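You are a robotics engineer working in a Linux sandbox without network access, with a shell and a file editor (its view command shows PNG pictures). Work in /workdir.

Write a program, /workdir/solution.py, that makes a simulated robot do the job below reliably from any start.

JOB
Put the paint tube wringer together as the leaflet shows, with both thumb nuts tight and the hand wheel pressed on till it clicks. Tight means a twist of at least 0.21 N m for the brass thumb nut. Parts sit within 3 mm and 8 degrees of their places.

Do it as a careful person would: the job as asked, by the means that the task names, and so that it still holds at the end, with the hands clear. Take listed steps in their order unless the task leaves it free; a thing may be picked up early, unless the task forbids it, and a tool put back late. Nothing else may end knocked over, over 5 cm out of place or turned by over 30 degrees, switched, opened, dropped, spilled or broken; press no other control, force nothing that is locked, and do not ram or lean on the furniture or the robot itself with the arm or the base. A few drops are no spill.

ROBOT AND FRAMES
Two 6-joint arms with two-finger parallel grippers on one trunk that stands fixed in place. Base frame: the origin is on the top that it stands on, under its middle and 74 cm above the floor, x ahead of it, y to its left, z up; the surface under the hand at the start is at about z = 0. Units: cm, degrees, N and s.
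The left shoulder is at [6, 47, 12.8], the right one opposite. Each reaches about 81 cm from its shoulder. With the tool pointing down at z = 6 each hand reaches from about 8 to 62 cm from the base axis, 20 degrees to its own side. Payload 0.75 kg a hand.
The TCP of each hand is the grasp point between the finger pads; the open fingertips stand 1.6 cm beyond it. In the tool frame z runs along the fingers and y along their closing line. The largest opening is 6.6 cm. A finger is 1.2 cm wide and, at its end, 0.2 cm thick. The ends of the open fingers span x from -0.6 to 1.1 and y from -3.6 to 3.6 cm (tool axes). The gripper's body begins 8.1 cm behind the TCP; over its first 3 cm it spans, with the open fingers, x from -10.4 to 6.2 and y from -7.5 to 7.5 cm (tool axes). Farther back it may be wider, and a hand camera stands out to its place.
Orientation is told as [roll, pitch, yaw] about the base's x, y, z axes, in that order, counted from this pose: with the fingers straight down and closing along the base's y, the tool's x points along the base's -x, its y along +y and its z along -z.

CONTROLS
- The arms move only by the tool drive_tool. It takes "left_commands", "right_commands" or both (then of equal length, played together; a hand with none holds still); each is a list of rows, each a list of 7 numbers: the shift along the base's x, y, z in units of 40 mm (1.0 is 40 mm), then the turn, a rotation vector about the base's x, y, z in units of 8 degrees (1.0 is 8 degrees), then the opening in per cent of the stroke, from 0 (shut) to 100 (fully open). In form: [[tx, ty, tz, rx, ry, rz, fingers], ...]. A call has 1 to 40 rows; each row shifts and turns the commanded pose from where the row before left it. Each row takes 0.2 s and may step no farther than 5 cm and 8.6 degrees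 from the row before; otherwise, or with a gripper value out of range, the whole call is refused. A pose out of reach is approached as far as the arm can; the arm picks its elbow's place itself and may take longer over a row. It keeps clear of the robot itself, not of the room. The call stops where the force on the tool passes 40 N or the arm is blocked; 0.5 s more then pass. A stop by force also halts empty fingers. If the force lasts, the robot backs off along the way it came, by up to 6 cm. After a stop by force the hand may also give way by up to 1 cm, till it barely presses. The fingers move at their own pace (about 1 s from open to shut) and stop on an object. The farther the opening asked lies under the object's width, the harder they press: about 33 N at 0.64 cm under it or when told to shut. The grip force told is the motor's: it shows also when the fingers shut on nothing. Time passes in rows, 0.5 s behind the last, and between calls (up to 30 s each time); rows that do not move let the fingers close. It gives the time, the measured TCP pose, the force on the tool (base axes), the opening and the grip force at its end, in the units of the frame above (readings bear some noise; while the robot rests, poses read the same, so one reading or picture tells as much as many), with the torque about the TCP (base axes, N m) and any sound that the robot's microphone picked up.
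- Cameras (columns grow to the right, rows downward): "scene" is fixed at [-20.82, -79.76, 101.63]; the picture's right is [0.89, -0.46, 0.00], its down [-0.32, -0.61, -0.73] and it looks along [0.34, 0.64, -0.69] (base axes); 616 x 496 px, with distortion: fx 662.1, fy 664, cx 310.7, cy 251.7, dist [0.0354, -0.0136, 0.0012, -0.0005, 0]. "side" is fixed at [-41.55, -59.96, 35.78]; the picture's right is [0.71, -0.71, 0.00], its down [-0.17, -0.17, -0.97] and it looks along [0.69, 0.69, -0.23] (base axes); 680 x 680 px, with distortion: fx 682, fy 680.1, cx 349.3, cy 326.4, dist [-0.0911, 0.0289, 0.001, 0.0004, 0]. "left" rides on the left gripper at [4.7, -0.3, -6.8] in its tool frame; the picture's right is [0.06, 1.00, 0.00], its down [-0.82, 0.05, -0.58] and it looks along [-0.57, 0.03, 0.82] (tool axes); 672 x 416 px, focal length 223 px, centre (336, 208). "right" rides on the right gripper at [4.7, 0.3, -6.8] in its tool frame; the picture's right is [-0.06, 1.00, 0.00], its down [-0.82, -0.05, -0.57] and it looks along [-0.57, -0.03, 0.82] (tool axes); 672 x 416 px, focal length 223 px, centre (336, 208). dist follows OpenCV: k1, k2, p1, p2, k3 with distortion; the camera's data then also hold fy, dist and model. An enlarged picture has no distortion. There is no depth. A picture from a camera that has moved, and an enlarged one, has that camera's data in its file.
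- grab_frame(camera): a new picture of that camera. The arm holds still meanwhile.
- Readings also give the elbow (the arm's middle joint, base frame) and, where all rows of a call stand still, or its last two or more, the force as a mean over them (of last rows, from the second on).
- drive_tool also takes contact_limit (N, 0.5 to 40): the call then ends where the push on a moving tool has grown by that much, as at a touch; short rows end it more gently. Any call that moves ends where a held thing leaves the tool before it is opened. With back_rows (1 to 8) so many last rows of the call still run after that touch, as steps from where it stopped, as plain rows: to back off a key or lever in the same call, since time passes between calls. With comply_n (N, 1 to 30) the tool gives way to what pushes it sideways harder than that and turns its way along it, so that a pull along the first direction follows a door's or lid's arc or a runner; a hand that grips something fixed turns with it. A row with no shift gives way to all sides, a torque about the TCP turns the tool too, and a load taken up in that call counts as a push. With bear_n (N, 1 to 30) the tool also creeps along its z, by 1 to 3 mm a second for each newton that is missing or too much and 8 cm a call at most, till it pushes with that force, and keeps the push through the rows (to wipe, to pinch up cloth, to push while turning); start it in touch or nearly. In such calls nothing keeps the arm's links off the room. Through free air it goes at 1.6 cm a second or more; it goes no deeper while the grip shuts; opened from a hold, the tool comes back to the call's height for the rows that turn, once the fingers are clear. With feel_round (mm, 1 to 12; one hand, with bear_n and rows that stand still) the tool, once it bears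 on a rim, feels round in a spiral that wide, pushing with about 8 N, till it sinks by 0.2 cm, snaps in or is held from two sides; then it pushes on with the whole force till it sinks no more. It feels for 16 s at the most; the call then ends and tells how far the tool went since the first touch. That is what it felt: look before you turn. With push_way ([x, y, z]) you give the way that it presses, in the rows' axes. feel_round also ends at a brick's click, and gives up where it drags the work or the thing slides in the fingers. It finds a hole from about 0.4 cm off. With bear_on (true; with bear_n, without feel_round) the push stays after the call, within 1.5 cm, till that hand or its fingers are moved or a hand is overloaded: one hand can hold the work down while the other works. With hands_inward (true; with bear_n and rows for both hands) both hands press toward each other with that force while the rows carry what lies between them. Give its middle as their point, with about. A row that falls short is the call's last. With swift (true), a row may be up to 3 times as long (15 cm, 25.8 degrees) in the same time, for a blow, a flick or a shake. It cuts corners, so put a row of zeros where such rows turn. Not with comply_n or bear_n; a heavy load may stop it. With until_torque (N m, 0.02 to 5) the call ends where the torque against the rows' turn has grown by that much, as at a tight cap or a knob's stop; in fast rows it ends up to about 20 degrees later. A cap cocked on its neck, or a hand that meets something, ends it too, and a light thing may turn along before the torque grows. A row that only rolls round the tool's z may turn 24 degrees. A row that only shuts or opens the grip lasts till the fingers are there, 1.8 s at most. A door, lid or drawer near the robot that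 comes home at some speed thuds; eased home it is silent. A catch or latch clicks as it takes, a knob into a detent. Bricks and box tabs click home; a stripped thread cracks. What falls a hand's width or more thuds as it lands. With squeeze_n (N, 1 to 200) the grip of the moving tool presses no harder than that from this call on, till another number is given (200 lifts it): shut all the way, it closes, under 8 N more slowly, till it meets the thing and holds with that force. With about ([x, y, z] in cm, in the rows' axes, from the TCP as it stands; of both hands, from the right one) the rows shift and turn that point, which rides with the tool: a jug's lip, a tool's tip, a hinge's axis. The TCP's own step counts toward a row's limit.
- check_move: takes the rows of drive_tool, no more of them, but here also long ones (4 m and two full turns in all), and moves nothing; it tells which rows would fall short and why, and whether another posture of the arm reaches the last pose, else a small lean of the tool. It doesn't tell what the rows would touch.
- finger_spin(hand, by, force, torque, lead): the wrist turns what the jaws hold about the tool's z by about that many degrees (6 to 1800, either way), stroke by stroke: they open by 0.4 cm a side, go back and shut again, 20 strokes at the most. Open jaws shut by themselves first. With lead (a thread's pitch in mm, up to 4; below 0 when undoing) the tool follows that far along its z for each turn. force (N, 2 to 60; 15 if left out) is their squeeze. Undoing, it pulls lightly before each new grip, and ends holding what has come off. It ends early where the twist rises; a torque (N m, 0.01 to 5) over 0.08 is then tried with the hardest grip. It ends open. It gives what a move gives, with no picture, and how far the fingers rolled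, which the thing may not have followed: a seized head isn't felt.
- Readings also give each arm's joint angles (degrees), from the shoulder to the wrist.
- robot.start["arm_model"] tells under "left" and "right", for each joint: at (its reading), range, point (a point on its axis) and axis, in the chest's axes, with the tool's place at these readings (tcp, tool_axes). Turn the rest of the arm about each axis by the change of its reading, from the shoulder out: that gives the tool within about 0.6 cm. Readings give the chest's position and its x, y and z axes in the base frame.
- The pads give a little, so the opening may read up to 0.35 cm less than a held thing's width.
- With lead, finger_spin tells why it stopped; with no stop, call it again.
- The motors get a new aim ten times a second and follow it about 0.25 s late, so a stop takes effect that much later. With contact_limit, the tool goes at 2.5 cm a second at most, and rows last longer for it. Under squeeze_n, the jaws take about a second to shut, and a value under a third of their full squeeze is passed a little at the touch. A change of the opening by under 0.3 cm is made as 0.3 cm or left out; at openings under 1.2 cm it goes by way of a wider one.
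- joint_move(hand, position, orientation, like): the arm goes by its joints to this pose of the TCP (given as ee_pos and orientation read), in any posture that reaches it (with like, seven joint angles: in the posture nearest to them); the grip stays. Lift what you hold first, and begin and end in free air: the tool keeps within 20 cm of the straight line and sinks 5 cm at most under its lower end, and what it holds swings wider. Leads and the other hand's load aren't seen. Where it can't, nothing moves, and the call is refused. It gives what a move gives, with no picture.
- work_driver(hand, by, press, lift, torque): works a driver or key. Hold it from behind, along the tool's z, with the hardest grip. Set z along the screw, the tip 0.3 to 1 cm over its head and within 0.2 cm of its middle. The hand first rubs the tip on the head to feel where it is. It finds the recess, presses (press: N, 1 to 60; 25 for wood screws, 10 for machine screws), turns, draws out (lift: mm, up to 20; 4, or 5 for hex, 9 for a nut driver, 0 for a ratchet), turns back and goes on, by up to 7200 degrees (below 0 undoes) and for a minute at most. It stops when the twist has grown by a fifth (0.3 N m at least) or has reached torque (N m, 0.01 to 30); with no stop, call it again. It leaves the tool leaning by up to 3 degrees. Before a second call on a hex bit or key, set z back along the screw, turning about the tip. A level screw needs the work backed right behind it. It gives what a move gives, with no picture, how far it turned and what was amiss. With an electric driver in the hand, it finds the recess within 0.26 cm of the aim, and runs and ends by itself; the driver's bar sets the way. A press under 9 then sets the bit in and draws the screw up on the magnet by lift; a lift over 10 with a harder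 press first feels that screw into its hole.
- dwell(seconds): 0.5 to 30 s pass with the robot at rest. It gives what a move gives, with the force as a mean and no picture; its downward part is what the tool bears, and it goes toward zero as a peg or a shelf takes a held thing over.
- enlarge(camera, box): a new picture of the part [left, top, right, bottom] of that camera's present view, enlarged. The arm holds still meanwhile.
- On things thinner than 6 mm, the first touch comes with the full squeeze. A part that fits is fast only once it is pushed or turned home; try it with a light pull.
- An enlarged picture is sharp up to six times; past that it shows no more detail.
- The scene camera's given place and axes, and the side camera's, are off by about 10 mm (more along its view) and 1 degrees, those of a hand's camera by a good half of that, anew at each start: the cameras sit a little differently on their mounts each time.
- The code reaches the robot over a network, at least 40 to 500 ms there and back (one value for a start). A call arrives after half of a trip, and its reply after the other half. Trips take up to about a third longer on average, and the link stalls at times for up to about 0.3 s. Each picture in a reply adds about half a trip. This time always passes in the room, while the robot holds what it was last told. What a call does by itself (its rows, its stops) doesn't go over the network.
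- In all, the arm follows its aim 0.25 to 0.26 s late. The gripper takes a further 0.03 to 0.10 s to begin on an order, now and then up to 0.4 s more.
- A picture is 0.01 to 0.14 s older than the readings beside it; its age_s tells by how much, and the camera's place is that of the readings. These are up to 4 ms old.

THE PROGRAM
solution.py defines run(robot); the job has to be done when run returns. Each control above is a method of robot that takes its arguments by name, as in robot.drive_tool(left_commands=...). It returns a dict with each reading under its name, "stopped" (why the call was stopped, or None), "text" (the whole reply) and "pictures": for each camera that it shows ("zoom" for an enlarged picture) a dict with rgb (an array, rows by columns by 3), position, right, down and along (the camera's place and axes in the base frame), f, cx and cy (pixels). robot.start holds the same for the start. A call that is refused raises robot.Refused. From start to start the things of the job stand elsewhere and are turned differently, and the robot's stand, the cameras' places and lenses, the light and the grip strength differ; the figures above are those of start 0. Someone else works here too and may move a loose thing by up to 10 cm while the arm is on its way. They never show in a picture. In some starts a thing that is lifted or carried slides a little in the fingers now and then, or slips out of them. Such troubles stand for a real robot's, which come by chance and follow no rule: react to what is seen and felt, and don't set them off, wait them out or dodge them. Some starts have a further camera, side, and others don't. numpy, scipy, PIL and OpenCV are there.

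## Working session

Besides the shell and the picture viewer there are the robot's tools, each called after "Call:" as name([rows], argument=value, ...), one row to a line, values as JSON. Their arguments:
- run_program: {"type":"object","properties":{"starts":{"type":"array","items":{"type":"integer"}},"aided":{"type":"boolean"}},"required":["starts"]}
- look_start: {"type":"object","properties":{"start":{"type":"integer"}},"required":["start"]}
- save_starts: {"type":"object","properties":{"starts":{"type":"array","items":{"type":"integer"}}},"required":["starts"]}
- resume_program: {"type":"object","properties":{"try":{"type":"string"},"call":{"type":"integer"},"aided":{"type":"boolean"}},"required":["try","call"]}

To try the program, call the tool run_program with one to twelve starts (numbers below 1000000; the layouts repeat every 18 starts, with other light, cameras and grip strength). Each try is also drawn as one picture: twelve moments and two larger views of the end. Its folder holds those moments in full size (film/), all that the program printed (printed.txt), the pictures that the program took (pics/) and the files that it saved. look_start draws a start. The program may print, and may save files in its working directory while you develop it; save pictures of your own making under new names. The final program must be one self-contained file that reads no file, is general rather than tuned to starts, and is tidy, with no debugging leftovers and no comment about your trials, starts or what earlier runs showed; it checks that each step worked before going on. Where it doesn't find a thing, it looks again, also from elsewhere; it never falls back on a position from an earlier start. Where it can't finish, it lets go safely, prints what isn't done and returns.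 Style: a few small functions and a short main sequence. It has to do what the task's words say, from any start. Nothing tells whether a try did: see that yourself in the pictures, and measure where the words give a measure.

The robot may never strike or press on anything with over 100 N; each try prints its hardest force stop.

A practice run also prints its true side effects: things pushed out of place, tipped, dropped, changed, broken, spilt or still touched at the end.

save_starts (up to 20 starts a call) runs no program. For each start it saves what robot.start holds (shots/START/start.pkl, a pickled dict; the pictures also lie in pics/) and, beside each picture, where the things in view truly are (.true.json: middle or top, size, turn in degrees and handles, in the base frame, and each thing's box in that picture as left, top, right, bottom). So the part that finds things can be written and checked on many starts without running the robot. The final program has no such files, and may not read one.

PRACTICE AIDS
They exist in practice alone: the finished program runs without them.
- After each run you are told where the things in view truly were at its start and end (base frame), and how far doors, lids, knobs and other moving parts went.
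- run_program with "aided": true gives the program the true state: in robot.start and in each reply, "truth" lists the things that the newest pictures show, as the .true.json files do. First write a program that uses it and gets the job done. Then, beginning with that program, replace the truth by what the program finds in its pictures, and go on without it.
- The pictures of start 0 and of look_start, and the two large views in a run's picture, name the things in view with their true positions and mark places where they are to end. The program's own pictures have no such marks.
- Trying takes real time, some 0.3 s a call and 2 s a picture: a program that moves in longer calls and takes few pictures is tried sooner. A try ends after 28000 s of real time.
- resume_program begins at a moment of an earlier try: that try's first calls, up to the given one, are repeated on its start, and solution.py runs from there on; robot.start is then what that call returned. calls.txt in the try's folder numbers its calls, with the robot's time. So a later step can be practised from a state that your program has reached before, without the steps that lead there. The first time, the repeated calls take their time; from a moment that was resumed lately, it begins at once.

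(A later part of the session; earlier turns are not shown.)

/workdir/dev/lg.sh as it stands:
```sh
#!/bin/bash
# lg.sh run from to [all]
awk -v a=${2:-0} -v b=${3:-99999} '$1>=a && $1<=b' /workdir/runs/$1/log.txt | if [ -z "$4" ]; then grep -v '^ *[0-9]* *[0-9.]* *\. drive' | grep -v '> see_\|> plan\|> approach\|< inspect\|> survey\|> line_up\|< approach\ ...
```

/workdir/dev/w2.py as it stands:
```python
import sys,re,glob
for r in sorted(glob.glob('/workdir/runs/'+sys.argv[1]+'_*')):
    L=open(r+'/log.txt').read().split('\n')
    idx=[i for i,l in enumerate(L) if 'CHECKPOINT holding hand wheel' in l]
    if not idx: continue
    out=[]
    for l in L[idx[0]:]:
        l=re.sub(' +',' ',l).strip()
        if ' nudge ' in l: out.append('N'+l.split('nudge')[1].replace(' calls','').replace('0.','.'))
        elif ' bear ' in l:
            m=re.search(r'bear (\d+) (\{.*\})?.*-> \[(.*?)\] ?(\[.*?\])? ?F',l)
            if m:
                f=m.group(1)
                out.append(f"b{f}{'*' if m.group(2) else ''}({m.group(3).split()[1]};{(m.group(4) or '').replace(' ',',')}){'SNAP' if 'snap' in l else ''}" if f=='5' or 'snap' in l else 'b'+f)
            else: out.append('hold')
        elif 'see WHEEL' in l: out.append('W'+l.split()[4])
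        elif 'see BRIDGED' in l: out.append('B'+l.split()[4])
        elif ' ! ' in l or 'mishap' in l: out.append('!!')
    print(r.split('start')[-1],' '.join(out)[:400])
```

Call:
run_program(starts=[111,114,115,116,100,107,108,112,122,99,101,92])

```text
start 111: the program ran to its end; ended at 1251 s after 542 calls; force stops 0; side effects: none; picture: runs/047_start111/film.png
truly, at the start (base frame, cm): brass roller middle [20.0, 23.2, 2.4], turned -56.0 degrees; steel roller middle [26.5, 24.0, 2.4], turned -57.0 degrees; white spacer block middle [15.0, 2.7, 0.8], turned -150.0 degrees; red pressure block middle [23.9, -23.6, 1.3], turned -50.0 degrees; white spacer block middle [25.6, -12.8, 1.3], turned 33.0 degrees; red pressure block middle [15.0, -29.8, 0.7], turned 52.0 degrees; bridge plate middle [34.5, 24.0, 1.8], turned -90.0 degrees; tube bed middle [34.9, 7.7, 3.0], turned 1.0 degrees; brass thumb nut middle [28.6, -6.4, 1.3], turned 81.0 degrees; brass thumb nut middle [1.8, -18.4, 0.7], turned -30.0 degrees; hand wheel middle [39.3, -24.6, 2.1], turned -102.0 degrees; wringer leaflet middle [54.1, -1.0, 13.3], turned -92.0 degrees; wringer frame middle [24.0, 4.0, 6.5], turned -90.0 degrees; wringer board middle [28.0, 4.0, 1.3], turned -90.0 degrees
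truly, at the end (base frame, cm): brass roller middle [26.2, 4.0, 5.8], turned -176.0 degrees; steel roller middle [26.1, 4.8, 8.4], turned 4.0 degrees; white spacer block middle [26.5, 0.3, 7.1], turned -86.0 degrees; red pressure block middle [26.4, 0.3, 9.7], turned -86.0 degrees; white spacer block middle [25.9, 9.4, 7.1], turned 94.0 degrees; red pressure block middle [25.9, 9.3, 9.7], turned 94.0 degrees; bridge plate middle [26.3, 4.7, 10.9], turned -86.0 degrees; tube bed middle [20.9, 4.5, 4.4], turned 94.0 degrees; brass thumb nut middle [28.0, 0.4, 12.0], turned 118.0 degrees; brass thumb nut middle [24.4, 9.2, 12.0], turned -58.0 degrees; hand wheel middle [26.7, -2.4, 5.8], turned -176.0 degrees; wringer frame middle [24.2, 4.7, 6.5], turned -86.0 degrees; wringer board middle [28.0, 4.1, 1.3], turned -90.0 degrees; saucer leaflet middle [57.9, 51.5, 13.3], turned -90.0 degrees
The wringer is put together.

start 114: the program ran to its end; ended at 1443 s after 545 calls; force stops 0; side effects: none; picture: runs/047_start114/film.png
truly, at the start (base frame, cm): brass roller middle [25.0, 23.2, 2.4], turned -54.0 degrees; steel roller middle [31.5, 24.0, 2.4], turned -55.0 degrees; white spacer block middle [16.5, -4.3, 0.7], turned 165.0 degrees; red pressure block middle [19.6, -20.6, 0.9], turned 24.0 degrees; white spacer block middle [20.1, -14.9, 0.9], turned -159.0 degrees; red pressure block middle [6.0, -21.9, 0.7], turned -129.0 degrees; bridge plate middle [39.5, 24.0, 1.8], turned -90.0 degrees; tube bed middle [40.1, -1.7, 3.0], turned 48.0 degrees; brass thumb nut middle [28.5, -6.7, 1.3], turned -170.0 degrees; brass thumb nut middle [31.2, -26.2, 1.3], turned -17.0 degrees; hand wheel middle [36.3, -18.1, 2.1], turned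 -13.0 degrees; wringer frame middle [29.0, 4.0, 6.5], turned -90.0 degrees; wringer board middle [33.0, 4.0, 1.3], turned -90.0 degrees; wringer leaflet middle [58.4, -3.2, 13.3], turned -94.0 degrees
truly, at the end (base frame, cm): brass roller middle [31.2, 4.0, 5.8], turned 3.0 degrees; steel roller middle [31.1, 4.8, 8.4], turned -177.0 degrees; white spacer block middle [30.9, 9.3, 7.1], turned -87.0 degrees; red pressure block middle [30.9, 9.3, 9.7], turned 93.0 degrees; white spacer block middle [31.4, 0.3, 7.1], turned -87.0 degrees; red pressure block middle [31.4, 0.3, 9.7], turned -87.0 degrees; bridge plate middle [31.1, 4.8, 10.9], turned -87.0 degrees; tube bed middle [25.8, 4.4, 4.4], turned 93.0 degrees; brass thumb nut middle [32.9, 0.3, 12.0], turned -154.0 degrees; brass thumb nut middle [29.4, 9.2, 12.0], turned -67.0 degrees; hand wheel middle [31.6, -2.5, 5.8], turned 3.0 degrees; wringer frame middle [29.2, 4.6, 6.5], turned -87.0 degrees; wringer board middle [33.0, 4.1, 1.3], turned -90.0 degrees
The wringer is put together.

start 115: the program ran to its end; ended at 1314 s after 516 calls; force stops 0; side effects: none; picture: runs/047_start115/film.png
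truly, at the start (base frame, cm): brass roller middle [25.0, 28.2, 2.4], turned -55.0 degrees; steel roller middle [31.5, 29.0, 2.4], turned -56.0 degrees; white spacer block middle [20.2, -6.0, 0.8], turned -173.0 degrees; red pressure block middle [12.2, -13.4, 0.7], turned -82.0 degrees; white spacer block middle [31.0, -8.8, 1.3], turned -36.0 degrees; red pressure block middle [12.8, -28.5, 0.7], turned 23.0 degrees; bridge plate middle [39.5, 29.0, 1.8], turned -90.0 degrees; tube bed middle [38.3, -8.8, 3.0], turned 20.0 degrees; brass thumb nut middle [12.0, 4.1, 0.7], turned 138.0 degrees; brass thumb nut middle [31.1, -14.4, 1.3], turned 122.0 degrees; hand wheel middle [44.0, -17.1, 2.1], turned -56.0 degrees; wringer frame middle [29.0, 9.0, 6.5], turned -90.0 degrees; wringer board middle [33.0, 9.0, 1.3], turned -90.0 degrees; wringer leaflet middle [58.1, 9.6, 13.3], turned -92.0 degrees
truly, at the end (base frame, cm): brass roller middle [30.9, 8.9, 5.8], turned 2.0 degrees; steel roller middle [30.8, 9.7, 8.4], turned 2.0 degrees; white spacer block middle [30.7, 14.3, 7.1], turned -88.0 degrees; red pressure block middle [30.9, 5.2, 9.7], turned -88.0 degrees; white spacer block middle [31.0, 5.2, 7.1], turned -88.0 degrees; red pressure block middle [30.6, 14.2, 9.7], turned 92.0 degrees; bridge plate middle [30.8, 9.6, 10.9], turned -88.0 degrees; tube bed middle [25.4, 9.5, 4.4], turned -88.0 degrees; brass thumb nut middle [32.5, 5.2, 12.0], turned 27.0 degrees; brass thumb nut middle [29.2, 14.1, 12.0], turned 43.0 degrees; hand wheel middle [31.1, 2.4, 5.8], turned 3.0 degrees; wringer frame middle [28.8, 9.6, 6.5], turned -88.0 degrees; wringer board middle [32.9, 9.1, 1.3], turned -90.0 degrees; wringer leaflet middle [58.1, 9.6, 13.3],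 turned -92.0 degrees
The wringer is put together.

start 116: the program ran to its end; ended at 2258 s after 893 calls; force stops 23, the hardest at 40 N; side effects: wringer bridge is still touched; wringer wheel is still touched; picture: runs/047_start116/film.png
truly, at the start (base frame, cm): brass roller middle [20.0, 23.2, 2.4], turned -53.0 degrees; steel roller middle [26.5, 24.0, 2.4], turned -54.0 degrees; white spacer block middle [13.4, -9.0, 0.7], turned -179.0 degrees; red pressure block middle [25.6, -24.0, 1.3], turned 152.0 degrees; white spacer block middle [19.5, -13.7, 1.3], turned -90.0 degrees; red pressure block middle [9.6, -29.8, 0.7], turned -167.0 degrees; bridge plate middle [34.5, 24.0, 1.8], turned -90.0 degrees; tube bed middle [36.4, -15.6, 3.0], turned -147.0 degrees; brass thumb nut middle [18.1, -7.9, 1.3], turned 100.0 degrees; brass thumb nut middle [29.4, -18.4, 1.3], turned -79.0 degrees; hand wheel middle [36.7, -28.4, 1.7], turned 152.0 degrees; wringer frame middle [24.0, 4.0, 6.5], turned -90.0 degrees; wringer board middle [28.0, 4.0, 1.3], turned -90.0 degrees; wringer leaflet middle [51.5, 4.0, 13.3], turned -90.0 degrees
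truly, at the end (base frame, cm): brass roller middle [27.5, 5.5, 5.8], turned -173.0 degrees; steel roller middle [27.4, 6.4, 8.4], turned 103.0 degrees; white spacer block middle [26.9, 10.8, 7.1], turned -83.0 degrees; red pressure block middle [26.9, 10.8, 9.7], turned 96.0 degrees; white spacer block middle [27.9, 1.9, 7.1], turned -83.0 degrees; red pressure block middle [27.9, 1.9, 9.7], turned 96.0 degrees; bridge plate middle [27.3, 6.4, 10.9], turned -83.0 degrees; tube bed middle [22.1, 5.7, 4.4], turned -83.0 degrees; brass thumb nut middle [25.4, 10.6, 12.0], turned 91.0 degrees; brass thumb nut middle [29.4, 2.0, 12.0], turned -53.0 degrees; hand wheel middle [28.3, -0.9, 5.8], turned -173.0 degrees; wringer frame middle [25.4, 6.1, 6.5], turned -83.0 degrees; wringer board middle [28.6, 5.7, 1.3], turned -90.0 degrees; wringer leaflet middle [51.5, 4.0, 13.3], turned -90.0 degrees
hand wheel: it will not go in
hand wheel: it will not go in
hand wheel: it will not go in
hand wheel: it will not go in
hand wheel: it will not go in

start 100: the program ran to its end; ended at 1389 s after 562 calls; force stops 0; side effects: none; picture: runs/047_start100/film.png
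truly, at the start (base frame, cm): brass roller middle [25.0, 28.2, 2.4], turned -54.0 degrees; steel roller middle [31.5, 29.0, 2.4], turned -56.0 degrees; white spacer block middle [14.4, 1.2, 0.7], turned 40.0 degrees; red pressure block middle [11.2, -10.6, 0.7], turned 161.0 degrees; white spacer block middle [46.4, -15.7, 0.9], turned 172.0 degrees; red pressure block middle [13.9, -27.2, 0.7], turned -119.0 degrees; bridge plate middle [39.5, 29.0, 1.8], turned -90.0 degrees; tube bed middle [40.2, 2.1, 3.0], turned -93.0 degrees; brass thumb nut middle [16.1, -6.1, 0.7], turned 77.0 degrees; brass thumb nut middle [29.7, -16.9, 1.3], turned -88.0 degrees; hand wheel middle [37.4, -21.4, 2.1], turned -92.0 degrees; wringer frame middle [29.0, 9.0, 6.5], turned -90.0 degrees; wringer board middle [33.0, 9.0, 1.3], turned -90.0 degrees; wringer leaflet middle [59.2, 9.6, 13.3], turned -86.0 degrees
truly, at the end (base frame, cm): brass roller middle [31.0, 8.8, 5.8], turned -177.0 degrees; steel roller middle [31.0, 9.6, 8.4], turned -177.0 degrees; white spacer block middle [31.2, 5.1, 7.1], turned 92.0 degrees; red pressure block middle [31.2, 5.1, 9.7], turned -88.0 degrees; white spacer block middle [30.8, 14.1, 7.1], turned -88.0 degrees; bridge plate middle [31.1, 9.5, 10.9], turned -88.0 degrees; tube bed middle [25.6, 9.3, 4.4], turned 93.0 degrees; brass thumb nut middle [32.7, 5.1, 12.0], turned 47.0 degrees; brass thumb nut middle [29.3, 14.0, 12.0], turned -179.0 degrees; hand wheel middle [31.3, 2.3, 5.8], turned 3.0 degrees; wringer frame middle [29.0, 9.5, 6.5], turned -88.0 degrees; wringer board middle [32.9, 9.1, 1.3], turned -90.0 degrees
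white spacer block: it has moved
The wringer is put together.

start 107: the program ran to its end; ended at 1397 s after 534 calls; force stops 0; side effects: none; picture: runs/047_start107/film.png
truly, at the start (base frame, cm): brass roller middle [25.0, 28.2, 2.4], turned -56.0 degrees; steel roller middle [31.5, 29.0, 2.4], turned -57.0 degrees; white spacer block middle [20.5, -4.7, 1.1], turned -109.0 degrees; red pressure block middle [27.2, -26.6, 0.7], turned 21.0 degrees; white spacer block middle [21.3, -9.3, 1.3], turned -76.0 degrees; red pressure block middle [17.0, -25.6, 0.7], turned -13.0 degrees; bridge plate middle [39.5, 29.0, 1.8], turned -90.0 degrees; tube bed middle [41.6, 13.9, 3.0], turned 97.0 degrees; brass thumb nut middle [13.1, 4.3, 0.7], turned 32.0 degrees; brass thumb nut middle [16.9, -15.5, 0.7], turned 172.0 degrees; hand wheel middle [42.3, -16.8, 2.1], turned -46.0 degrees; wringer frame middle [29.0, 9.0, 6.5], turned -90.0 degrees; wringer board middle [33.0, 9.0, 1.3], turned -90.0 degrees; wringer leaflet middle [60.0, 4.7, 13.3], turned -91.0 degrees
truly, at the end (base frame, cm): brass roller middle [30.8, 8.9, 5.8], turned 2.0 degrees; steel roller middle [30.8, 9.6, 8.4], turned 2.0 degrees; white spacer block middle [30.6, 14.2, 7.1], turned -88.0 degrees; red pressure block middle [30.6, 14.1, 9.7], turned 92.0 degrees; white spacer block middle [30.9, 5.1, 7.1], turned -88.0 degrees; red pressure block middle [30.9, 5.1, 9.7], turned 92.0 degrees; bridge plate middle [30.7, 9.7, 10.9], turned -88.0 degrees; tube bed middle [25.4, 9.5, 4.4], turned -89.0 degrees; brass thumb nut middle [32.5, 5.2, 12.0], turned -3.0 degrees; brass thumb nut middle [29.1, 14.1, 12.0], turned 65.0 degrees; hand wheel middle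 [31.1, 2.4, 5.8], turned 2.0 degrees; wringer frame middle [28.8, 9.6, 6.5], turned -88.0 degrees; wringer board middle [32.9, 9.1, 1.3], turned -90.0 degrees
The wringer is put together.

start 108: the program ran to its end; ended at 1807 s after 681 calls; force stops 9, the hardest at 40 N; side effects: none; picture: runs/047_start108/film.png
truly, at the start (base frame, cm): brass roller middle [25.0, 28.2, 2.4], turned -54.0 degrees; steel roller middle [31.5, 29.0, 2.4], turned -55.0 degrees; white spacer block middle [19.7, 12.4, 0.7], turned 11.0 degrees; red pressure block middle [22.6, -14.8, 1.3], turned -112.0 degrees; white spacer block middle [19.5, -9.8, 0.7], turned -176.0 degrees; red pressure block middle [17.2, -24.1, 0.7], turned 146.0 degrees; bridge plate middle [39.5, 29.0, 1.8], turned -90.0 degrees; tube bed middle [39.4, -4.3, 3.0], turned -109.0 degrees; brass thumb nut middle [10.3, 0.6, 0.7], turned -158.0 degrees; brass thumb nut middle [31.5, -20.9, 1.3], turned 115.0 degrees; hand wheel middle [47.0, -21.3, 1.7], turned 150.0 degrees; wringer frame middle [29.0, 9.0, 6.5], turned -90.0 degrees; wringer board middle [33.0, 9.0, 1.3], turned -90.0 degrees; wringer leaflet middle [58.6, 6.8, 13.3], turned -88.0 degrees; saucer leaflet middle [62.8, 56.5, 13.3], turned -90.0 degrees
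truly, at the end (base frame, cm): brass roller middle [31.6, 8.4, 5.8], turned -171.0 degrees; steel roller middle [31.4, 9.2, 8.4], turned 9.0 degrees; white spacer block middle [30.8, 13.7, 7.1], turned 99.0 degrees; red pressure block middle [32.2, 4.6, 9.7], turned -81.0 degrees; white spacer block middle [32.2, 4.7, 7.1], turned -81.0 degrees; red pressure block middle [30.7, 13.6, 9.7], turned -81.0 degrees; bridge plate middle [31.4, 9.2, 10.9], turned -81.0 degrees; tube bed middle [26.2, 8.2, 4.4], turned -81.0 degrees; brass thumb nut middle [33.7, 4.9, 12.0], turned 129.0 degrees; brass thumb nut middle [29.3, 13.3, 12.0], turned 153.0 degrees; hand wheel middle [32.7, 2.0, 5.8], turned 9.0 degrees; wringer frame middle [29.5, 8.8, 6.5], turned -81.0 degrees; wringer board middle [33.1, 9.7, 1.3], turned -90.0 degrees
white spacer block: it has moved
bridge plate: it left the fingers
hand wheel: it will not go in
hand wheel: it will not go in
hand wheel: the arm was stopped: stopped in row 5 (right hand): the arm was blocked; the commanded pose is now the measured one
The wringer is put together.

start 112: the program ran to its end; ended at 1293 s after 521 calls; force stops 0; side effects: none; picture: runs/047_start112/film.png
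truly, at the start (base frame, cm): brass roller middle [25.0, 28.2, 2.4], turned -55.0 degrees; steel roller middle [31.5, 29.0, 2.4], turned -56.0 degrees; white spacer block middle [13.1, 3.3, 0.7], turned -155.0 degrees; red pressure block middle [31.3, -11.9, 1.3], turned -102.0 degrees; white spacer block middle [20.6, -8.3, 1.1], turned 70.0 degrees; red pressure block middle [18.3, -21.0, 0.7], turned 179.0 degrees; bridge plate middle [39.5, 29.0, 1.8], turned -90.0 degrees; tube bed middle [42.1, 3.0, 3.0], turned 81.0 degrees; brass thumb nut middle [29.6, -2.0, 1.3], turned -119.0 degrees; brass thumb nut middle [13.9, -11.7, 0.7], turned 105.0 degrees; hand wheel middle [46.7, -23.1, 1.7], turned -113.0 degrees; wringer frame middle [29.0, 9.0, 6.5], turned -90.0 degrees; wringer board middle [33.0, 9.0, 1.3], turned -90.0 degrees; wringer leaflet middle [57.9, 11.2, 13.3], turned -92.0 degrees
truly, at the end (base frame, cm): brass roller middle [31.0, 9.2, 5.8], turned -168.0 degrees; steel roller middle [30.8, 10.0, 8.4], turned 3.0 degrees; white spacer block middle [31.1, 5.5, 7.1], turned -87.0 degrees; red pressure block middle [31.1, 5.5, 9.7], turned -86.0 degrees; white spacer block middle [30.6, 14.5, 7.1], turned 93.0 degrees; red pressure block middle [30.6, 14.4, 9.7], turned -87.0 degrees; bridge plate middle [30.9, 10.0, 10.9], turned -87.0 degrees; tube bed middle [25.5, 9.6, 4.4], turned -87.0 degrees; brass thumb nut middle [29.1, 14.3, 12.0], turned -72.0 degrees; brass thumb nut middle [32.7, 5.5, 12.0], turned -1.0 degrees; hand wheel middle [31.4, 2.7, 5.8], turned -177.0 degrees; wringer frame middle [28.9, 9.8, 6.5], turned -87.0 degrees; wringer board middle [32.9, 9.1, 1.3], turned -90.0 degrees; wringer leaflet middle [57.9,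 11.2, 13.3], turned -92.0 degrees
The wringer is put together.

start 122: the program ran to its end; ended at 1651 s after 683 calls; force stops 12, the hardest at 48 N; side effects: wringer frame tipped; wringer wheel is still touched; picture: runs/047_start122/film.png
truly, at the start (base frame, cm): brass roller middle [25.0, 28.2, 2.4], turned -54.0 degrees; steel roller middle [31.5, 29.0, 2.4], turned -55.0 degrees; white spacer block middle [29.8, -4.1, 1.3], turned -81.0 degrees; red pressure block middle [20.2, -11.9, 0.8], turned -13.0 degrees; white spacer block middle [32.3, -9.3, 1.3], turned -150.0 degrees; red pressure block middle [25.7, -25.4, 0.7], turned -103.0 degrees; bridge plate middle [39.5, 29.0, 1.8], turned -90.0 degrees; tube bed middle [40.2, 8.4, 3.0], turned -97.0 degrees; brass thumb nut middle [4.6, 7.2, 0.7], turned -103.0 degrees; brass thumb nut middle [29.7, -18.6, 1.3], turned 116.0 degrees; hand wheel middle [42.0, -24.7, 1.7], turned -156.0 degrees; wringer frame middle [29.0, 9.0, 6.5], turned -90.0 degrees; wringer board middle [33.0, 9.0, 1.3], turned -90.0 degrees; wringer leaflet middle [58.7, 1.1, 13.3], turned -84.0 degrees
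truly, at the end (base frame, cm): brass roller middle [14.0, 9.7, 9.3], turned -124.0 degrees; steel roller middle [15.6, 12.0, 8.9], turned -127.0 degrees; white spacer block middle [14.3, 10.1, 13.1], turned 54.0 degrees; red pressure block middle [15.8, 12.2, 13.6], turned 54.0 degrees; white spacer block middle [15.4, 11.7, 4.2], turned -126.0 degrees; red pressure block middle [17.0, 13.8, 4.8], turned -126.0 degrees; bridge plate middle [17.5, 13.6, 9.4], turned -156.0 degrees; tube bed middle [9.0, 11.9, 8.0], turned 55.0 degrees; brass thumb nut middle [17.0, 16.4, 5.3], turned 20.0 degrees; brass thumb nut middle [18.3, 13.1, 14.1], turned -29.0 degrees; hand wheel middle [13.2, 8.6, 15.6], turned 176.0 degrees; wringer frame middle [12.9, 11.5, 8.5], turned -126.0 degrees; wringer board middle [33.1, 9.4, 1.3], turned -90.0 degrees
bridge plate: it does not show in its place
hand wheel: it will not go in
hand wheel: it will not go in
hand wheel: the arm was stopped: stopped in row 9 (right hand): the force on the tool passed its limit at 40 N (the readings are from after the stop); the commanded pose is now the measured one
hand wheel: the arm was stopped: stopped in row 8 (right hand): the force on the tool passed its limit at 40 N (the readings are from after the stop); the commanded pose is now the measured one
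hand wheel: it left the fingers
hand wheel: the arm was stopped: stopped in row 5 (right hand): the arm was blocked; the commanded pose is now the measured one
hand wheel: the arm was stopped: stopped in row 15 (right hand): the force on the tool passed its limit at 45 N (the readings are from after the stop); the commanded pose is now the measured one
Stopped, as the arms keep meeting something unseen. Not done: hand wheel
The hands could not be withdrawn, as the arm was stopped: stopped in row 11 (right hand): the force on the tool passed its limit at 48 N (the readings are from after the stop); the commanded pose is now the measured one.

start 99: the program ran to its end; ended at 1534 s after 602 calls; force stops 0; side effects: none; picture: runs/047_start99/film.png
truly, at the start (base frame, cm): brass roller middle [25.0, 28.2, 2.4], turned -53.0 degrees; steel roller middle [31.5, 29.0, 2.4], turned -54.0 degrees; white spacer block middle [16.8, -3.1, 0.7], turned -172.0 degrees; red pressure block middle [29.8, -23.5, 0.9], turned -99.0 degrees; white spacer block middle [30.2, -9.2, 1.3], turned -90.0 degrees; red pressure block middle [23.6, -21.5, 1.3], turned 42.0 degrees; bridge plate middle [39.5, 29.0, 1.8], turned -90.0 degrees; tube bed middle [38.1, -3.4, 3.0], turned -32.0 degrees; brass thumb nut middle [25.5, -3.2, 1.3], turned -46.0 degrees; brass thumb nut middle [34.6, -24.9, 0.7], turned -122.0 degrees; hand wheel middle [50.0, -23.3, 1.5], turned 155.0 degrees; wringer frame middle [29.0, 9.0, 6.5], turned -90.0 degrees; wringer board middle [33.0, 9.0, 1.3], turned -90.0 degrees; wringer leaflet middle [59.2, 3.9, 13.3], turned -94.0 degrees
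truly, at the end (base frame, cm): brass roller middle [30.8, 9.9, 5.8], turned -174.0 degrees; steel roller middle [30.7, 10.7, 8.4], turned 6.0 degrees; white spacer block middle [30.3, 15.2, 7.1], turned -84.0 degrees; red pressure block middle [30.3, 15.2, 9.7], turned 96.0 degrees; white spacer block middle [31.2, 6.2, 7.1], turned 96.0 degrees; red pressure block middle [31.2, 6.2, 9.7], turned 96.0 degrees; bridge plate middle [30.8, 10.7, 10.9], turned -84.0 degrees; tube bed middle [25.5, 10.0, 4.4], turned -84.0 degrees; brass thumb nut middle [32.7, 6.3, 12.0], turned 41.0 degrees; brass thumb nut middle [28.8, 15.0, 12.0], turned -179.0 degrees; hand wheel middle [31.6, 3.4, 5.8], turned 6.0 degrees; wringer frame middle [28.8, 10.4, 6.5], turned -84.0 degrees; wringer board middle [32.9, 9.2, 1.3], turned -90.0 degrees
white spacer block: the left arm fell short
white spacer block: the left arm fell short
thumb nut: it does not show in its place
The wringer is put together.

start 101: the program ran to its end; ended at 1282 s after 534 calls; force stops 0; side effects: none; picture: runs/047_start101/film.png
truly, at the start (base frame, cm): brass roller middle [25.0, 28.2, 2.4], turned -56.0 degrees; steel roller middle [31.5, 29.0, 2.4], turned -57.0 degrees; white spacer block middle [17.9, 9.4, 0.7], turned 151.0 degrees; red pressure block middle [33.6, -24.0, 0.7], turned -75.0 degrees; white spacer block middle [41.1, -13.8, 1.3], turned 24.0 degrees; red pressure block middle [24.6, -26.3, 0.7], turned 91.0 degrees; bridge plate middle [39.5, 29.0, 1.8], turned -90.0 degrees; tube bed middle [41.9, 3.4, 3.0], turned -90.0 degrees; brass thumb nut middle [10.8, 4.0, 0.7], turned -74.0 degrees; brass thumb nut middle [34.7, -13.9, 1.3], turned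 66.0 degrees; hand wheel middle [41.6, -21.8, 2.1], turned -86.0 degrees; wringer frame middle [29.0, 9.0, 6.5], turned -90.0 degrees; wringer board middle [33.0, 9.0, 1.3], turned -90.0 degrees; wringer leaflet middle [58.7, 2.1, 13.3], turned -92.0 degrees
truly, at the end (base frame, cm): brass roller middle [31.0, 8.9, 5.8], turned -177.0 degrees; steel roller middle [30.9, 9.8, 8.4], turned 8.0 degrees; white spacer block middle [31.2, 5.3, 7.1], turned -87.0 degrees; red pressure block middle [30.7, 14.3, 9.7], turned -87.0 degrees; white spacer block middle [30.7, 14.3, 7.1], turned 93.0 degrees; red pressure block middle [31.2, 5.3, 9.7], turned 93.0 degrees; bridge plate middle [31.0, 9.7, 10.9], turned -87.0 degrees; tube bed middle [25.6, 9.4, 4.4], turned 93.0 degrees; brass thumb nut middle [32.7, 5.3, 12.0], turned 129.0 degrees; brass thumb nut middle [29.2, 14.1, 12.0], turned -12.0 degrees; hand wheel middle [31.4, 2.5, 5.8], turned -178.0 degrees; wringer frame middle [29.0, 9.6, 6.5], turned -87.0 degrees; wringer board middle [32.9, 9.1, 1.3], turned -90.0 degrees
The wringer is put together.

start 92: the program ran to its end; ended at 1437 s after 532 calls; force stops 0; side effects: none; picture: runs/047_start92/film.png
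truly, at the start (base frame, cm): brass roller middle [20.0, 23.2, 2.4], turned -56.0 degrees; steel roller middle [26.5, 24.0, 2.4], turned -58.0 degrees; white spacer block middle [28.2, -10.9, 1.3], turned 5.0 degrees; red pressure block middle [22.3, -33.0, 0.7], turned -173.0 degrees; white spacer block middle [24.3, 15.7, 1.3], turned 107.0 degrees; red pressure block middle [7.1, -23.2, 0.7], turned -146.0 degrees; bridge plate middle [34.5, 24.0, 1.8], turned -90.0 degrees; tube bed middle [37.8, 11.4, 3.0], turned -95.0 degrees; brass thumb nut middle [6.7, -8.0, 0.7], turned -59.0 degrees; brass thumb nut middle [25.7, -28.1, 0.8], turned -71.0 degrees; hand wheel middle [36.2, -20.3, 2.1], turned -85.0 degrees; wringer frame middle [24.0, 4.0, 6.5], turned -90.0 degrees; wringer board middle [28.0, 4.0, 1.3], turned -90.0 degrees; wringer leaflet middle [54.3, 2.3, 13.3], turned -84.0 degrees; saucer leaflet middle [57.9, 51.5, 13.3], turned -90.0 degrees
truly, at the end (base frame, cm): brass roller middle [26.7, 4.6, 5.8], turned -171.0 degrees; steel roller middle [26.5, 5.4, 8.4], turned 8.0 degrees; white spacer block middle [25.9, 9.9, 7.1], turned 98.0 degrees; red pressure block middle [25.9, 9.9, 9.7], turned -82.0 degrees; white spacer block middle [27.2, 1.0, 7.1], turned -82.0 degrees; red pressure block middle [27.2, 0.9, 9.7], turned -82.0 degrees; bridge plate middle [26.5, 5.4, 10.9], turned -82.0 degrees; tube bed middle [21.2, 4.7, 4.4], turned -83.0 degrees; brass thumb nut middle [28.7, 1.2, 12.0], turned -150.0 degrees; brass thumb nut middle [24.5, 9.7, 12.0], turned -83.0 degrees; hand wheel middle [27.6, -1.8, 5.8], turned -179.0 degrees; wringer frame middle [24.6, 5.1, 6.5], turned -82.0 degrees; wringer board middle [28.0, 4.1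, 1.3], turned -90.0 degrees; saucer leaflet middle [57.9, 51.5, 13.3], turned -90.0 degrees
The wringer is put together.
```

```bash
cd /workdir; python3 dev/w2.py 047; grep -n 'CHECKPOINT.*wheel' runs/047_start{116,108,122}/log.txt | sed 's/  */ /g' | cut -c1-120
```

```text
100 W0.79 B0.75 W0.78 B0.75 N [.15 .01 .05] -> [.03 . .03] 1 b5(-0.35;[-0.3,-0.,0.3]) b14 b16(-0.21;[-0.5,-0.,0.5])SNAP b1
101 W0.78 B0.75 W0.78 B0.74 N [-.15 -.01 .05] -> [ .01 . -. ] 2 b5(-0.34;[-0.2,0.,1.4]) b14(-0.21;[-0.3,0.,1.5])SNAP b1
107 W0.80 B0.69 W0.80 B0.64 N [ .28 .01 -.03] -> [ .03 . -.03] 2 b5(-0.27;[-0.5,-0.,-2.,]) b14 b16(-0.13;[-0.7,-0.,-1.9])SNAP b1
108 W0.82 B0.67 W0.82 B0.67 N [.04 . .09] -> [ . . -.02] 3 b5(-0.04;[0.,0.,0.5]) b14 b16 b18 hold b20 b1 b6 b5(0.16;[-0.7,-0.1,1.,]) b14 b16 b18 hold b20 b1 b6 b5(0.37;[-1.2,-0.1,1.9]) b14 b16 b18 hold b20 b1 b6 b5(0.65;[-1.9,-0.2,2.8]) b14 b16 b18 hold b20 b1 b6 !! !! b6 B0.78 W0.71 W0.74 b5(-0.03;[-0.2,-0.,0.8]) b14 b16 b18 hold b20 b1 b6 b5(0.32;[-1.3,-0.2,1.9]) b14 b16 b18 hold b20 b1 b6 b5(0.62;[
111 W0.78 B0.71 W0.75 B0.67 N [.33 .03 .07] -> [.03 . .03] 1 b5(-0.24;[-0.1,-0.,0.1]) b14(-0.12;[-0.3,-0.,0.2])SNAP b1
112 W0.81 B0.71 W0.80 B0.68 N [-.01 -. .02] -> [-.01 -. .02] 0 b5(-0.13;[-0.5,-0.,0.3]) b14 b16 b18(0.09;[-0.7,-0.1,0.5])SNAP b1
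114 W0.80 B0.67 W0.80 B0.70 N [.01 . .15] -> [-.05 -. .03] 3 b5(-0.13;[-0.5,-0.,-0.2]) b14 b16(0.01;[-0.8,-0.,0.1])SNAP b1
115 W0.78 B0.75 W0.77 B0.73 N [ .03 -. .09] -> [ .03 -. .03] 2 b5(-0.16;[-0.8,0.,-1.6]) b14(-0.02;[-1.,0.,-1.6])SNAP b1
116 W0.71 B0.70 W0.70 B0.70 N [.17 .01 .06] -> [-.04 -. -.02] 2 b5(-1.5;[,1.8,0.1,-0.5]) b5(-1.47;[,1.8,0.1,-0.3]) b9 b5(-0.32;[,1.2,0.1,-0.1]) b14 b16 b18 hold b20 b1 b6 b5(-0.06;[,0.8,0.,-0.,]) b14 b16 b18 hold b20 b22 b24 b26 b1 b6 b5(0.02;[0.5,0.,0.3]) b14 b16 b18 hold b20 b22 b1 b6 b5(0.28;[-0.1,-0.,0.7]) b14 b16 b18 hold b20 b22 b24 b1 b6 !! !! b6 B0.65 W0.66 W0.66 N [-.18 -.13 -.13] -> [-.04 .0
122 W0.80 B0.64 W0.80 B0.65 N [.11 .01 .17] -> [-. -. -.01] 2 b5(-0.15;[-0.7,-0.1,1.4]) b14 b16 b18 hold b20 b1 b6 b5(0.17;[-1.3,-0.1,2.,]) b14 b16 b18 hold b20 b1 b6 b5(0.39;[-1.8,-0.2,2.9]) b14 b1 b6 b5(0.52;[-2.7,-0.2,3.6]) b14 b16 b18 hold b20 b1 b6 !! !! b6 B0.75 W0.74 W0.72 b5(-0.06;[0.1,0.,0.1]) b14 b16 b18 hold b20 b1 b6 b5(0.1;[-0.7,-0.1,1.3]) b14 b16 b18 b1 b6 b5(0.36;[-1.7,-0.3,2.3]) b14 b1
92 W0.77 B0.72 W0.77 B0.73 N [ .28 .04 -.06] -> [.02 . .03] 3 b5(-0.27;[-0.2,-0.,0.4]) b14(-0.13;[-0.4,-0.1,0.4])SNAP b1
99 W0.77 B0.68 W0.75 B0.68 N [.04 . .09] -> [ .04 . -. ] 4 b5(-0.3;[-0.3,-0.,0.7]) b14 b16(-0.12;[-0.5,-0.,1.1])SNAP b1
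runs/047_start116/log.txt:1153: 560 1431.3 CHECKPOINT before hand wheel real 3726 cpu 474
runs/047_start116/log.txt:1176: 570 1464.2 CHECKPOINT holding hand wheel real 3772 cpu 479
runs/047_start116/log.txt:1300: 623 1592.9 CHECKPOINT mishap hand wheel real 4159 cpu 483
runs/047_start116/log.txt:1325: 638 1626.7 CHECKPOINT holding hand wheel real 4221 cpu 486
runs/047_start116/log.txt:1432: 684 1740.6 CHECKPOINT mishap hand wheel real 4592 cpu 486
runs/047_start116/log.txt:1454: 697 1771.4 CHECKPOINT holding hand wheel real 4647 cpu 489
runs/047_start116/log.txt:1553: 739 1876.1 CHECKPOINT mishap hand wheel real 4973 cpu 490
runs/047_start116/log.txt:1575: 752 1906.8 CHECKPOINT holding hand wheel real 5033 cpu 493
runs/047_start116/log.txt:1672: 793 2009.6 CHECKPOINT mishap hand wheel real 5340 cpu 493
runs/047_start116/log.txt:1694: 806 2040.5 CHECKPOINT holding hand wheel real 5396 cpu 496
runs/047_start116/log.txt:1789: 846 2140.7 CHECKPOINT mishap hand wheel real 5693 cpu 497
runs/047_start116/log.txt:1811: 859 2171.3 CHECKPOINT holding hand wheel real 5754 cpu 499
runs/047_start108/log.txt:1117: 537 1452.1 CHECKPOINT before hand wheel real 3718 cpu 566
runs/047_start108/log.txt:1144: 550 1494.7 CHECKPOINT holding hand wheel real 3767 cpu 569
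runs/047_start108/log.txt:1249: 595 1593.5 CHECKPOINT mishap hand wheel real 4059 cpu 572
runs/047_start108/log.txt:1272: 608 1622.1 CHECKPOINT holding hand wheel real 4112 cpu 576
runs/047_start108/log.txt:1359: 644 1706.7 CHECKPOINT mishap hand wheel real 4367 cpu 576
runs/047_start108/log.txt:1370: 649 1720.9 CHECKPOINT holding hand wheel real 4407 cpu 577
runs/047_start122/log.txt:1125: 528 1262.0 CHECKPOINT before hand wheel real 3477 cpu 407
runs/047_start122/log.txt:1151: 540 1291.5 CHECKPOINT holding hand wheel real 3511 cpu 409
runs/047_start122/log.txt:1246: 579 1375.6 CHECKPOINT mishap hand wheel real 3741 cpu 413
runs/047_start122/log.txt:1268: 592 1403.5 CHECKPOINT holding hand wheel real 3789 cpu 416
runs/047_start122/log.txt:1343: 621 1473.3 CHECKPOINT mishap hand wheel real 3989 cpu 416
runs/047_start122/log.txt:1361: 630 1493.3 CHECKPOINT before hand wheel real 4031 cpu 419
runs/047_start122/log.txt:1398: 647 1547.4 CHECKPOINT mishap hand wheel real 4123 cpu 448
runs/047_start122/log.txt:1406: 650 1551.8 CHECKPOINT holding hand wheel real 4135 cpu 448
runs/047_start122/log.txt:1410: 651 1557.4 CHECKPOINT mishap hand wheel real 4143 cpu 448
runs/047_start122/log.txt:1427: 659 1571.9 CHECKPOINT before hand wheel real 4174 cpu 455
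runs/047_start122/log.txt:1466: 677 1639.6 CHECKPOINT mishap hand wheel real 4287 cpu 493
```

```bash
cd /workdir && dev/lg.sh 047_start108 558 574 all | sed "s/'push_way': \[[^]]*\]//" | cut -c1-330; echo; dev/lg.sh 047_start116 583 606 all | grep ' bear ' | cut -c1-230;  echo; dev/lg.sh 047_start122 548 566 all | grep ' bear ' | cut -c1-230
```

```text
 558 1504.3 . drive_ r 3 [31.81 0.08 6.64] w 4.62 F [2.8 2.3 0.1] tq [-0.05, 0.07, 0.18] 
 559 1505.7 . drive_ r 3 [31.73 0.07 6.63] w 4.62 F [-2.1 -3.4 -1.7] tq [0.04, -0.04, -0.06] 
 559 1505.7 nudge [0.04 0. 0.09] -> [ 0. 0. -0.02] 3 calls
 559 1505.7 > creep_in right
 560 1509.8 . drive_ r 17 {'bear_n': 5, } [31.73 1.98 6.56] w 4.62 F [-12.1 -22.7 3.7] tq [0.18, -0.07, -0.1] 
 560 1509.8 bear 5 [ 0.22 -1.95 0.02] [0.1 0. 0.3] -> [ 0.22 -0.04 -0.06] [0. 0. 0.5] F [-7.64, -13.6, 2.62] HEARD 
 560 1509.8 < creep_in True cpu 0.0
 560 1509.8 > press_home right
 561 1511.6 . drive_ r 6 {'bear_n': 14, } [31.74 2. 6.55] w 4.62 F [-13.4 -24.6 5.6] tq [0.21, -0.11, -0.11] 
 561 1511.6 bear 14 [ 0.22 -0.04 -0.06] [0. 0. 0.5] -> [ 0.23 -0.02 -0.07] [-0.2 -0. 0.6] F [-12.51, -24.88, 4.69] HEARD 
 562 1513.7 . drive_ r 6 {'bear_n': 16, } [31.86 2.12 6.52] w 4.62 F [-13.3 -28.8 5.9] tq [0.17, -0.13, -0.03] 
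 562 1513.7 bear 16 [ 0.23 -0.02 -0.07] [-0.2 -0. 0.6] -> [ 0.35 0.1 -0.11] [-0.3 -0. 0.6] F [-11.66, -26.32, 5.44] HEARD 
 563 1515.6 . drive_ r 6 {'bear_n': 18, } [31.88 2.15 6.52] w 4.62 F [-11.3 -27.2 5.5] tq [0.08, 0.1, 0.15] 
 563 1515.6 bear 18 [ 0.35 0.1 -0.11] [-0.3 -0. 0.6] -> [ 0.37 0.13 -0.11] [-0.3 -0. 0.6] F [-12.03, -28.12, 5.85] HEARD 
 564 1521.9 . drive_ l 24 [30.8 10.98 13.76] w 0.0 F [ 1.8 -0.6 4.7] tq [0.17, 0.15, -0.12] 
 565 1525.2 . drive_ l 13 {'bear_n': 12, , 'bear_on': True} [30.88 10.8 12.99] w 0.0 F [ 0.7 2.2 17.2] tq [0.16, 0.15, -0.15] heard: snap
 565 1525.2 bear 12 {'bear_on': True} 30.746462369082277 10.88330059608636 13.53598768035716 -> 30.791986758072525 10.691047057968472 12.762904828108944 F [0.53, 1.83, 14.9] HEARD snap
 566 1526.5 . drive_ r 6 {'bear_n': 20, } [31.91 2.35 6.52] w 4.62 F [0.9 1.6 2. ] tq [-0.1, -0.08, -0.05] stopped in row 4 (right hand): the f
 566 1526.5 bear 20 [ 0.37 0.13 -0.11] [-0.3 -0. 0.6] -> [ 0.39 0.32 -0.11] [-0.5 -0.1 1. ] F [-13.52, -33.56, 7.52] the force on the tool passed its limit at 40 N (the reading HEARD 
 567 1529.0 . drive_ r 9 {'bear_n': 1, } [31.92 2.35 6.52] w 4.62 F [-3.5 -5.4 5.9] tq [-0.08, 0.07, 0.09] stops so far: 1, the hardest at 40 N
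 567 1529.0 bear 1 [ 0.39 0.32 -0.11] [-0.5 -0.1 1. ] -> [ 0.4 0.33 -0.11] [-0.2 -0. 1. ] F [-3.89, -8.08, 5.72] HEARD 
 567 1529.0 < press_home False cpu 0.1
 568 1533.3 . drive_ r 18 {'bear_n': 6, } [31.69 1.98 6.53] w 4.62 F [ 4.7 13.7 -6.4] tq [0.09, 0.11, -0.11] stops so far: 1, the hardest at 40 
 568 1533.3 bear 6 [ 0.4 0.33 -0.11] [-0.2 -0. 1. ] -> [ 0.18 -0.04 -0.09] [0. 0. 0.2] F [7.0, 17.12, -5.42] HEARD 
 568 1533.3 > creep_in right
 569 1535.8 . drive_ r 9 {'bear_n': 5, } [31.86 2.19 6.54] w 4.62 F [-13.6 -22.8 7.9] tq [0.24, -0.01, -0.19] stops so far: 1, the hardest at 4
 569 1535.8 bear 5 [ 0.18 -0.04 -0.09] [0. 0. 0.2] -> [ 0.34 0.16 -0.1 ] [-0.7 -0.1 1. ] F [-8.34, -15.42, 6.5] HEARD 
 569 1535.8 < creep_in True cpu 0.0
 569 1535.8 > press_home right
 570 1537.7 . drive_ r 6 {'bear_n': 14, } [31.87 2.2 6.54] w 4.62 F [ -9.4 -19.6 8.8] tq [-0.05, -0.04, -0.17] stops so far: 1, the hardest at 
 570 1537.7 bear 14 [ 0.34 0.16 -0.1 ] [-0.7 -0.1 1. ] -> [ 0.34 0.17 -0.1 ] [-0.8 -0.1 1.1] F [-12.83, -24.08, 7.89] HEARD 
 571 1539.6 . drive_ r 6 {'bear_n': 16, } [31.99 2.26 6.53] w 4.62 F [ -9.1 -20.5 9.1] tq [-0.13, -0.02, 0.07] stops so far: 1, the hardest at 
 571 1539.6 bear 16 [ 0.34 0.17 -0.1 ] [-0.8 -0.1 1.1] -> [ 0.46 0.23 -0.12] [-1. -0.1 1.4] F [-12.39, -26.37, 9.19] HEARD 
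 572 1541.5 . drive_ r 6 {'bear_n': 18, } [32.06 2.35 6.51] w 4.62 F [-11.5 -26.7 9.7] tq [-0.06, -0.07, 0.2] stops so far: 1, the hardest at 4
 572 1541.5 bear 18 [ 0.46 0.23 -0.12] [-1. -0.1 1.4] -> [ 0.53 0.32 -0.14] [-1.1 -0.1 1.6] F [-12.78, -29.48, 10.06] HEARD 
 573 1542.8 . drive_ l 3 [31.16 10.53 15.51] w 0.0 F [ 0.8 -0.3 -5.7] tq [-0.07, -0.02, 0.01] stops so far: 1, the hardest at 40 N
 574 1546.0 . drive_ l 13 {'bear_n': 12, , 'bear_on': True} [31.17 10.25 12.96] w 0.0 F [-1.2 3.7 14.4] tq [0.07, 0.12, -0.11] stops so far: 1, the hardest at 40 N
 574 1546.0 bear 12 {'bear_on': True} 31.100561236806733 10.417213536342585 15.290661837179329 -> 31.032033955284916 10.112442388244657 12.734412740982606 F [0.35, 1.93, 11.72] HEARD 

 583 1493.1 bear 14 [ 0.1 -0.32 -0.2 ] [ 1.2 0.1 -0.1] -> [ 0.1 -0.27 -0.21] [ 1. 0.1 -0.1] F [-10.29, -22.78, 10.53] HEARD 
 584 1495.1 bear 16 [ 0.1 -0.27 -0.21] [ 1. 0.1 -0.1] -> [ 0.13 -0.23 -0.21] [1. 0.1 0.1] F [-10.28, -24.0, 11.65] HEARD 
 585 1497.1 bear 18 [ 0.13 -0.23 -0.21] [1. 0.1 0.1] -> [ 0.13 -0.19 -0.21] [1. 0.1 0.1] F [-10.63, -26.72, 12.76] HEARD 
 587 1507.0 bear 12 {'bear_on': True} 25.195862038175456 5.136856348794048 13.17368241193056 -> 25.232435555910147 4.906680094508067 12.599855369157318 F [0.47, 1.07, 14.84] HEARD 
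 588 1508.4 bear 20 [ 0.13 -0.19 -0.21] [1. 0.1 0.1] -> [ 0.16 -0.05 -0.18] [ 0.8 0. -0.3] F [-9.99, -26.02, 12.79] the force on the tool passed its limit at 40 N (the reading HEARD 
 589 1511.0 bear 1 [ 0.16 -0.05 -0.18] [ 0.8 0. -0.3] -> [ 0.16 -0.04 -0.16] [ 1.2 0.1 -0.2] F [-2.98, -7.91, 8.09] HEARD 
 590 1515.6 bear 6 [ 0.16 -0.04 -0.16] [ 1.2 0.1 -0.2] -> [ 0.02 -0.38 -0.07] [ 1.4 0.1 -0.8] F [4.95, 15.57, -5.9] HEARD 
 591 1518.4 bear 5 [ 0.02 -0.38 -0.07] [ 1.4 0.1 -0.8] -> [ 0.23 -0.06 -0.07] [ 0.8 0. -0. ] F [-5.53, -14.45, 9.34] HEARD 
 592 1520.4 bear 14 [ 0.23 -0.06 -0.07] [ 0.8 0. -0. ] -> [ 0.24 -0.04 -0.07] [ 0.7 0. -0. ] F [-8.68, -22.55, 10.6] HEARD 
 593 1522.4 bear 16 [ 0.24 -0.04 -0.07] [ 0.7 0. -0. ] -> [ 0.25 -0.03 -0.08] [0.6 0. 0.1] F [-9.97, -24.96, 11.49] HEARD 
 594 1524.3 bear 18 [ 0.25 -0.03 -0.08] [0.6 0. 0.1] -> [ 0.26 -0.01 -0.08] [0.6 0. 0. ] F [-10.26, -26.42, 12.24] HEARD 
 596 1529.1 bear 12 {'bear_on': True} 25.631779897501552 4.978905751621738 15.29414332710694 -> 25.634794509741837 4.685035185686777 12.56911592230292 F [0.39, 0.91, 11.2] HEARD 
 597 1531.1 bear 20 [ 0.26 -0.01 -0.08] [0.6 0. 0. ] -> [ 0.3 0.05 -0.1 ] [0.5 0. 0.1] F [-10.43, -29.33, 13.12] HEARD 
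 598 1533.1 bear 22 [ 0.3 0.05 -0.1 ] [0.5 0. 0.1] -> [ 0.29 0.08 -0.1 ] [0.5 0. 0.1] F [-11.06, -30.48, 13.62] HEARD 
 599 1535.1 bear 24 [ 0.29 0.08 -0.1 ] [0.5 0. 0.1] -> [ 0.3 0.1 -0.11] [0.4 0. 0.1] F [-11.9, -33.41, 14.47] HEARD 
 600 1536.4 bear 26 [ 0.3 0.1 -0.11] [0.4 0. 0.1] -> [ 0.31 0.1 -0.11] [0.4 0. 0.2] F [-11.09, -32.59, 14.79] the force on the tool passed its limit at 40 N (the reading HEARD 
 601 1539.0 bear 1 [ 0.31 0.1 -0.11] [0.4 0. 0.2] -> [ 0.31 0.11 -0.1 ] [0.7 0. 0.2] F [-3.36, -7.95, 7.35] HEARD 
 602 1543.5 bear 6 [ 0.31 0.11 -0.1 ] [0.7 0. 0.2] -> [ 0.17 -0.18 -0.02] [ 0.8 0. -0.6] F [4.62, 15.59, -7.29] HEARD 
 603 1546.1 bear 5 [ 0.17 -0.18 -0.02] [ 0.8 0. -0.6] -> [ 0.3 0.02 -0.11] [0.5 0. 0.3] F [-6.15, -12.98, 8.41] HEARD 
 604 1548.1 bear 14 [ 0.3 0.02 -0.11] [0.5 0. 0.3] -> [ 0.32 0.04 -0.12] [0.3 0. 0.4] F [-10.02, -23.38, 10.37] HEARD 
 605 1550.1 bear 16 [ 0.32 0.04 -0.12] [0.3 0. 0.4] -> [ 0.33 0.06 -0.12] [0.2 0. 0.4] F [-10.48, -24.35, 11.17] HEARD 
 606 1552.0 bear 18 [ 0.33 0.06 -0.12] [0.2 0. 0.4] -> [ 0.35 0.08 -0.09] [0.2 0. 0.4] F [-10.76, -26.15, 11.86] HEARD 

 549 1304.6 bear 5 [ 0.25 -2.05 0.03] [-0.1 0. 1.6] -> [ 0.2 -0.15 -0.19] [-0.7 -0.1 1.4] F [-7.35, -12.81, 2.98] HEARD 
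 550 1306.5 bear 14 [ 0.2 -0.15 -0.19] [-0.7 -0.1 1.4] -> [ 0.22 -0.12 -0.19] [-0.8 -0.1 1.5] F [-12.66, -25.09, 5.73] HEARD 
 551 1308.3 bear 16 [ 0.22 -0.12 -0.19] [-0.8 -0.1 1.5] -> [ 0.29 -0.04 -0.22] [-0.9 -0.1 1.4] F [-12.59, -26.76, 5.71] HEARD 
 552 1310.1 bear 18 [ 0.29 -0.04 -0.22] [-0.9 -0.1 1.4] -> [ 0.38 0.05 -0.2 ] [-1. -0.1 1.6] F [-12.95, -28.01, 6.21] HEARD 
 554 1319.3 bear 12 {'bear_on': True} 30.393090219278196 10.261407001405518 13.548876891887108 -> 30.511697515081483 10.098120196078579 12.63351962954916 F [-0.66, 1.94, 14.87] HEARD snap
 555 1320.7 bear 20 [ 0.38 0.05 -0.2 ] [-1. -0.1 1.6] -> [ 0.39 0.24 -0.19] [-1.2 -0.1 2. ] F [-14.58, -33.03, 7.93] the force on the tool passed its limit at 40 N (the reading HEARD 
 556 1323.1 bear 1 [ 0.39 0.24 -0.19] [-1.2 -0.1 2. ] -> [ 0.4 0.25 -0.19] [-1.1 -0.1 2. ] F [-4.02, -8.33, 5.99] HEARD 
 557 1327.3 bear 6 [ 0.4 0.25 -0.19] [-1.1 -0.1 2. ] -> [ 0.27 0.02 -0.14] [-0.7 -0.1 1.2] F [7.37, 17.42, -5.85] HEARD 
 558 1329.7 bear 5 [ 0.27 0.02 -0.14] [-0.7 -0.1 1.2] -> [ 0.37 0.17 -0.19] [-1.3 -0.1 2. ] F [-7.69, -13.53, 6.58] HEARD 
 559 1331.5 bear 14 [ 0.37 0.17 -0.19] [-1.3 -0.1 2. ] -> [ 0.39 0.19 -0.19] [-1.6 -0.1 2.2] F [-12.72, -24.21, 8.5] HEARD 
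 560 1333.3 bear 16 [ 0.39 0.19 -0.19] [-1.6 -0.1 2.2] -> [ 0.45 0.26 -0.18] [-1.7 -0.1 2.4] F [-11.93, -25.63, 9.58] HEARD 
 561 1335.1 bear 18 [ 0.45 0.26 -0.18] [-1.7 -0.1 2.4] -> [ 0.55 0.34 -0.2 ] [-1.8 -0.2 2.7] F [-12.04, -27.98, 9.78] HEARD 
 563 1339.5 bear 12 {'bear_on': True} 30.70953758203109 10.002811247966235 15.544984403326243 -> 30.848413972947945 9.837478525857978 12.622452237307616 F [0.46, 0.75, 11.64] HEARD 
 564 1340.7 bear 20 [ 0.55 0.34 -0.2 ] [-1.8 -0.2 2.7] -> [ 0.58 0.37 -0.19] [-2. -0.2 2.7] F [-14.34, -32.49, 10.64] the force on the tool passed its limit at 40 N (the reading HEARD 
 565 1343.1 bear 1 [ 0.58 0.37 -0.19] [-2. -0.2 2.7] -> [ 0.59 0.38 -0.19] [-1.9 -0.2 2.7] F [-3.43, -8.17, 6.05] HEARD 
 566 1347.2 bear 6 [ 0.59 0.38 -0.19] [-1.9 -0.2 2.7] -> [ 0.41 0.12 -0.17] [-1.2 -0.1 2. ] F [7.32, 17.47, -5.33] HEARD 
```

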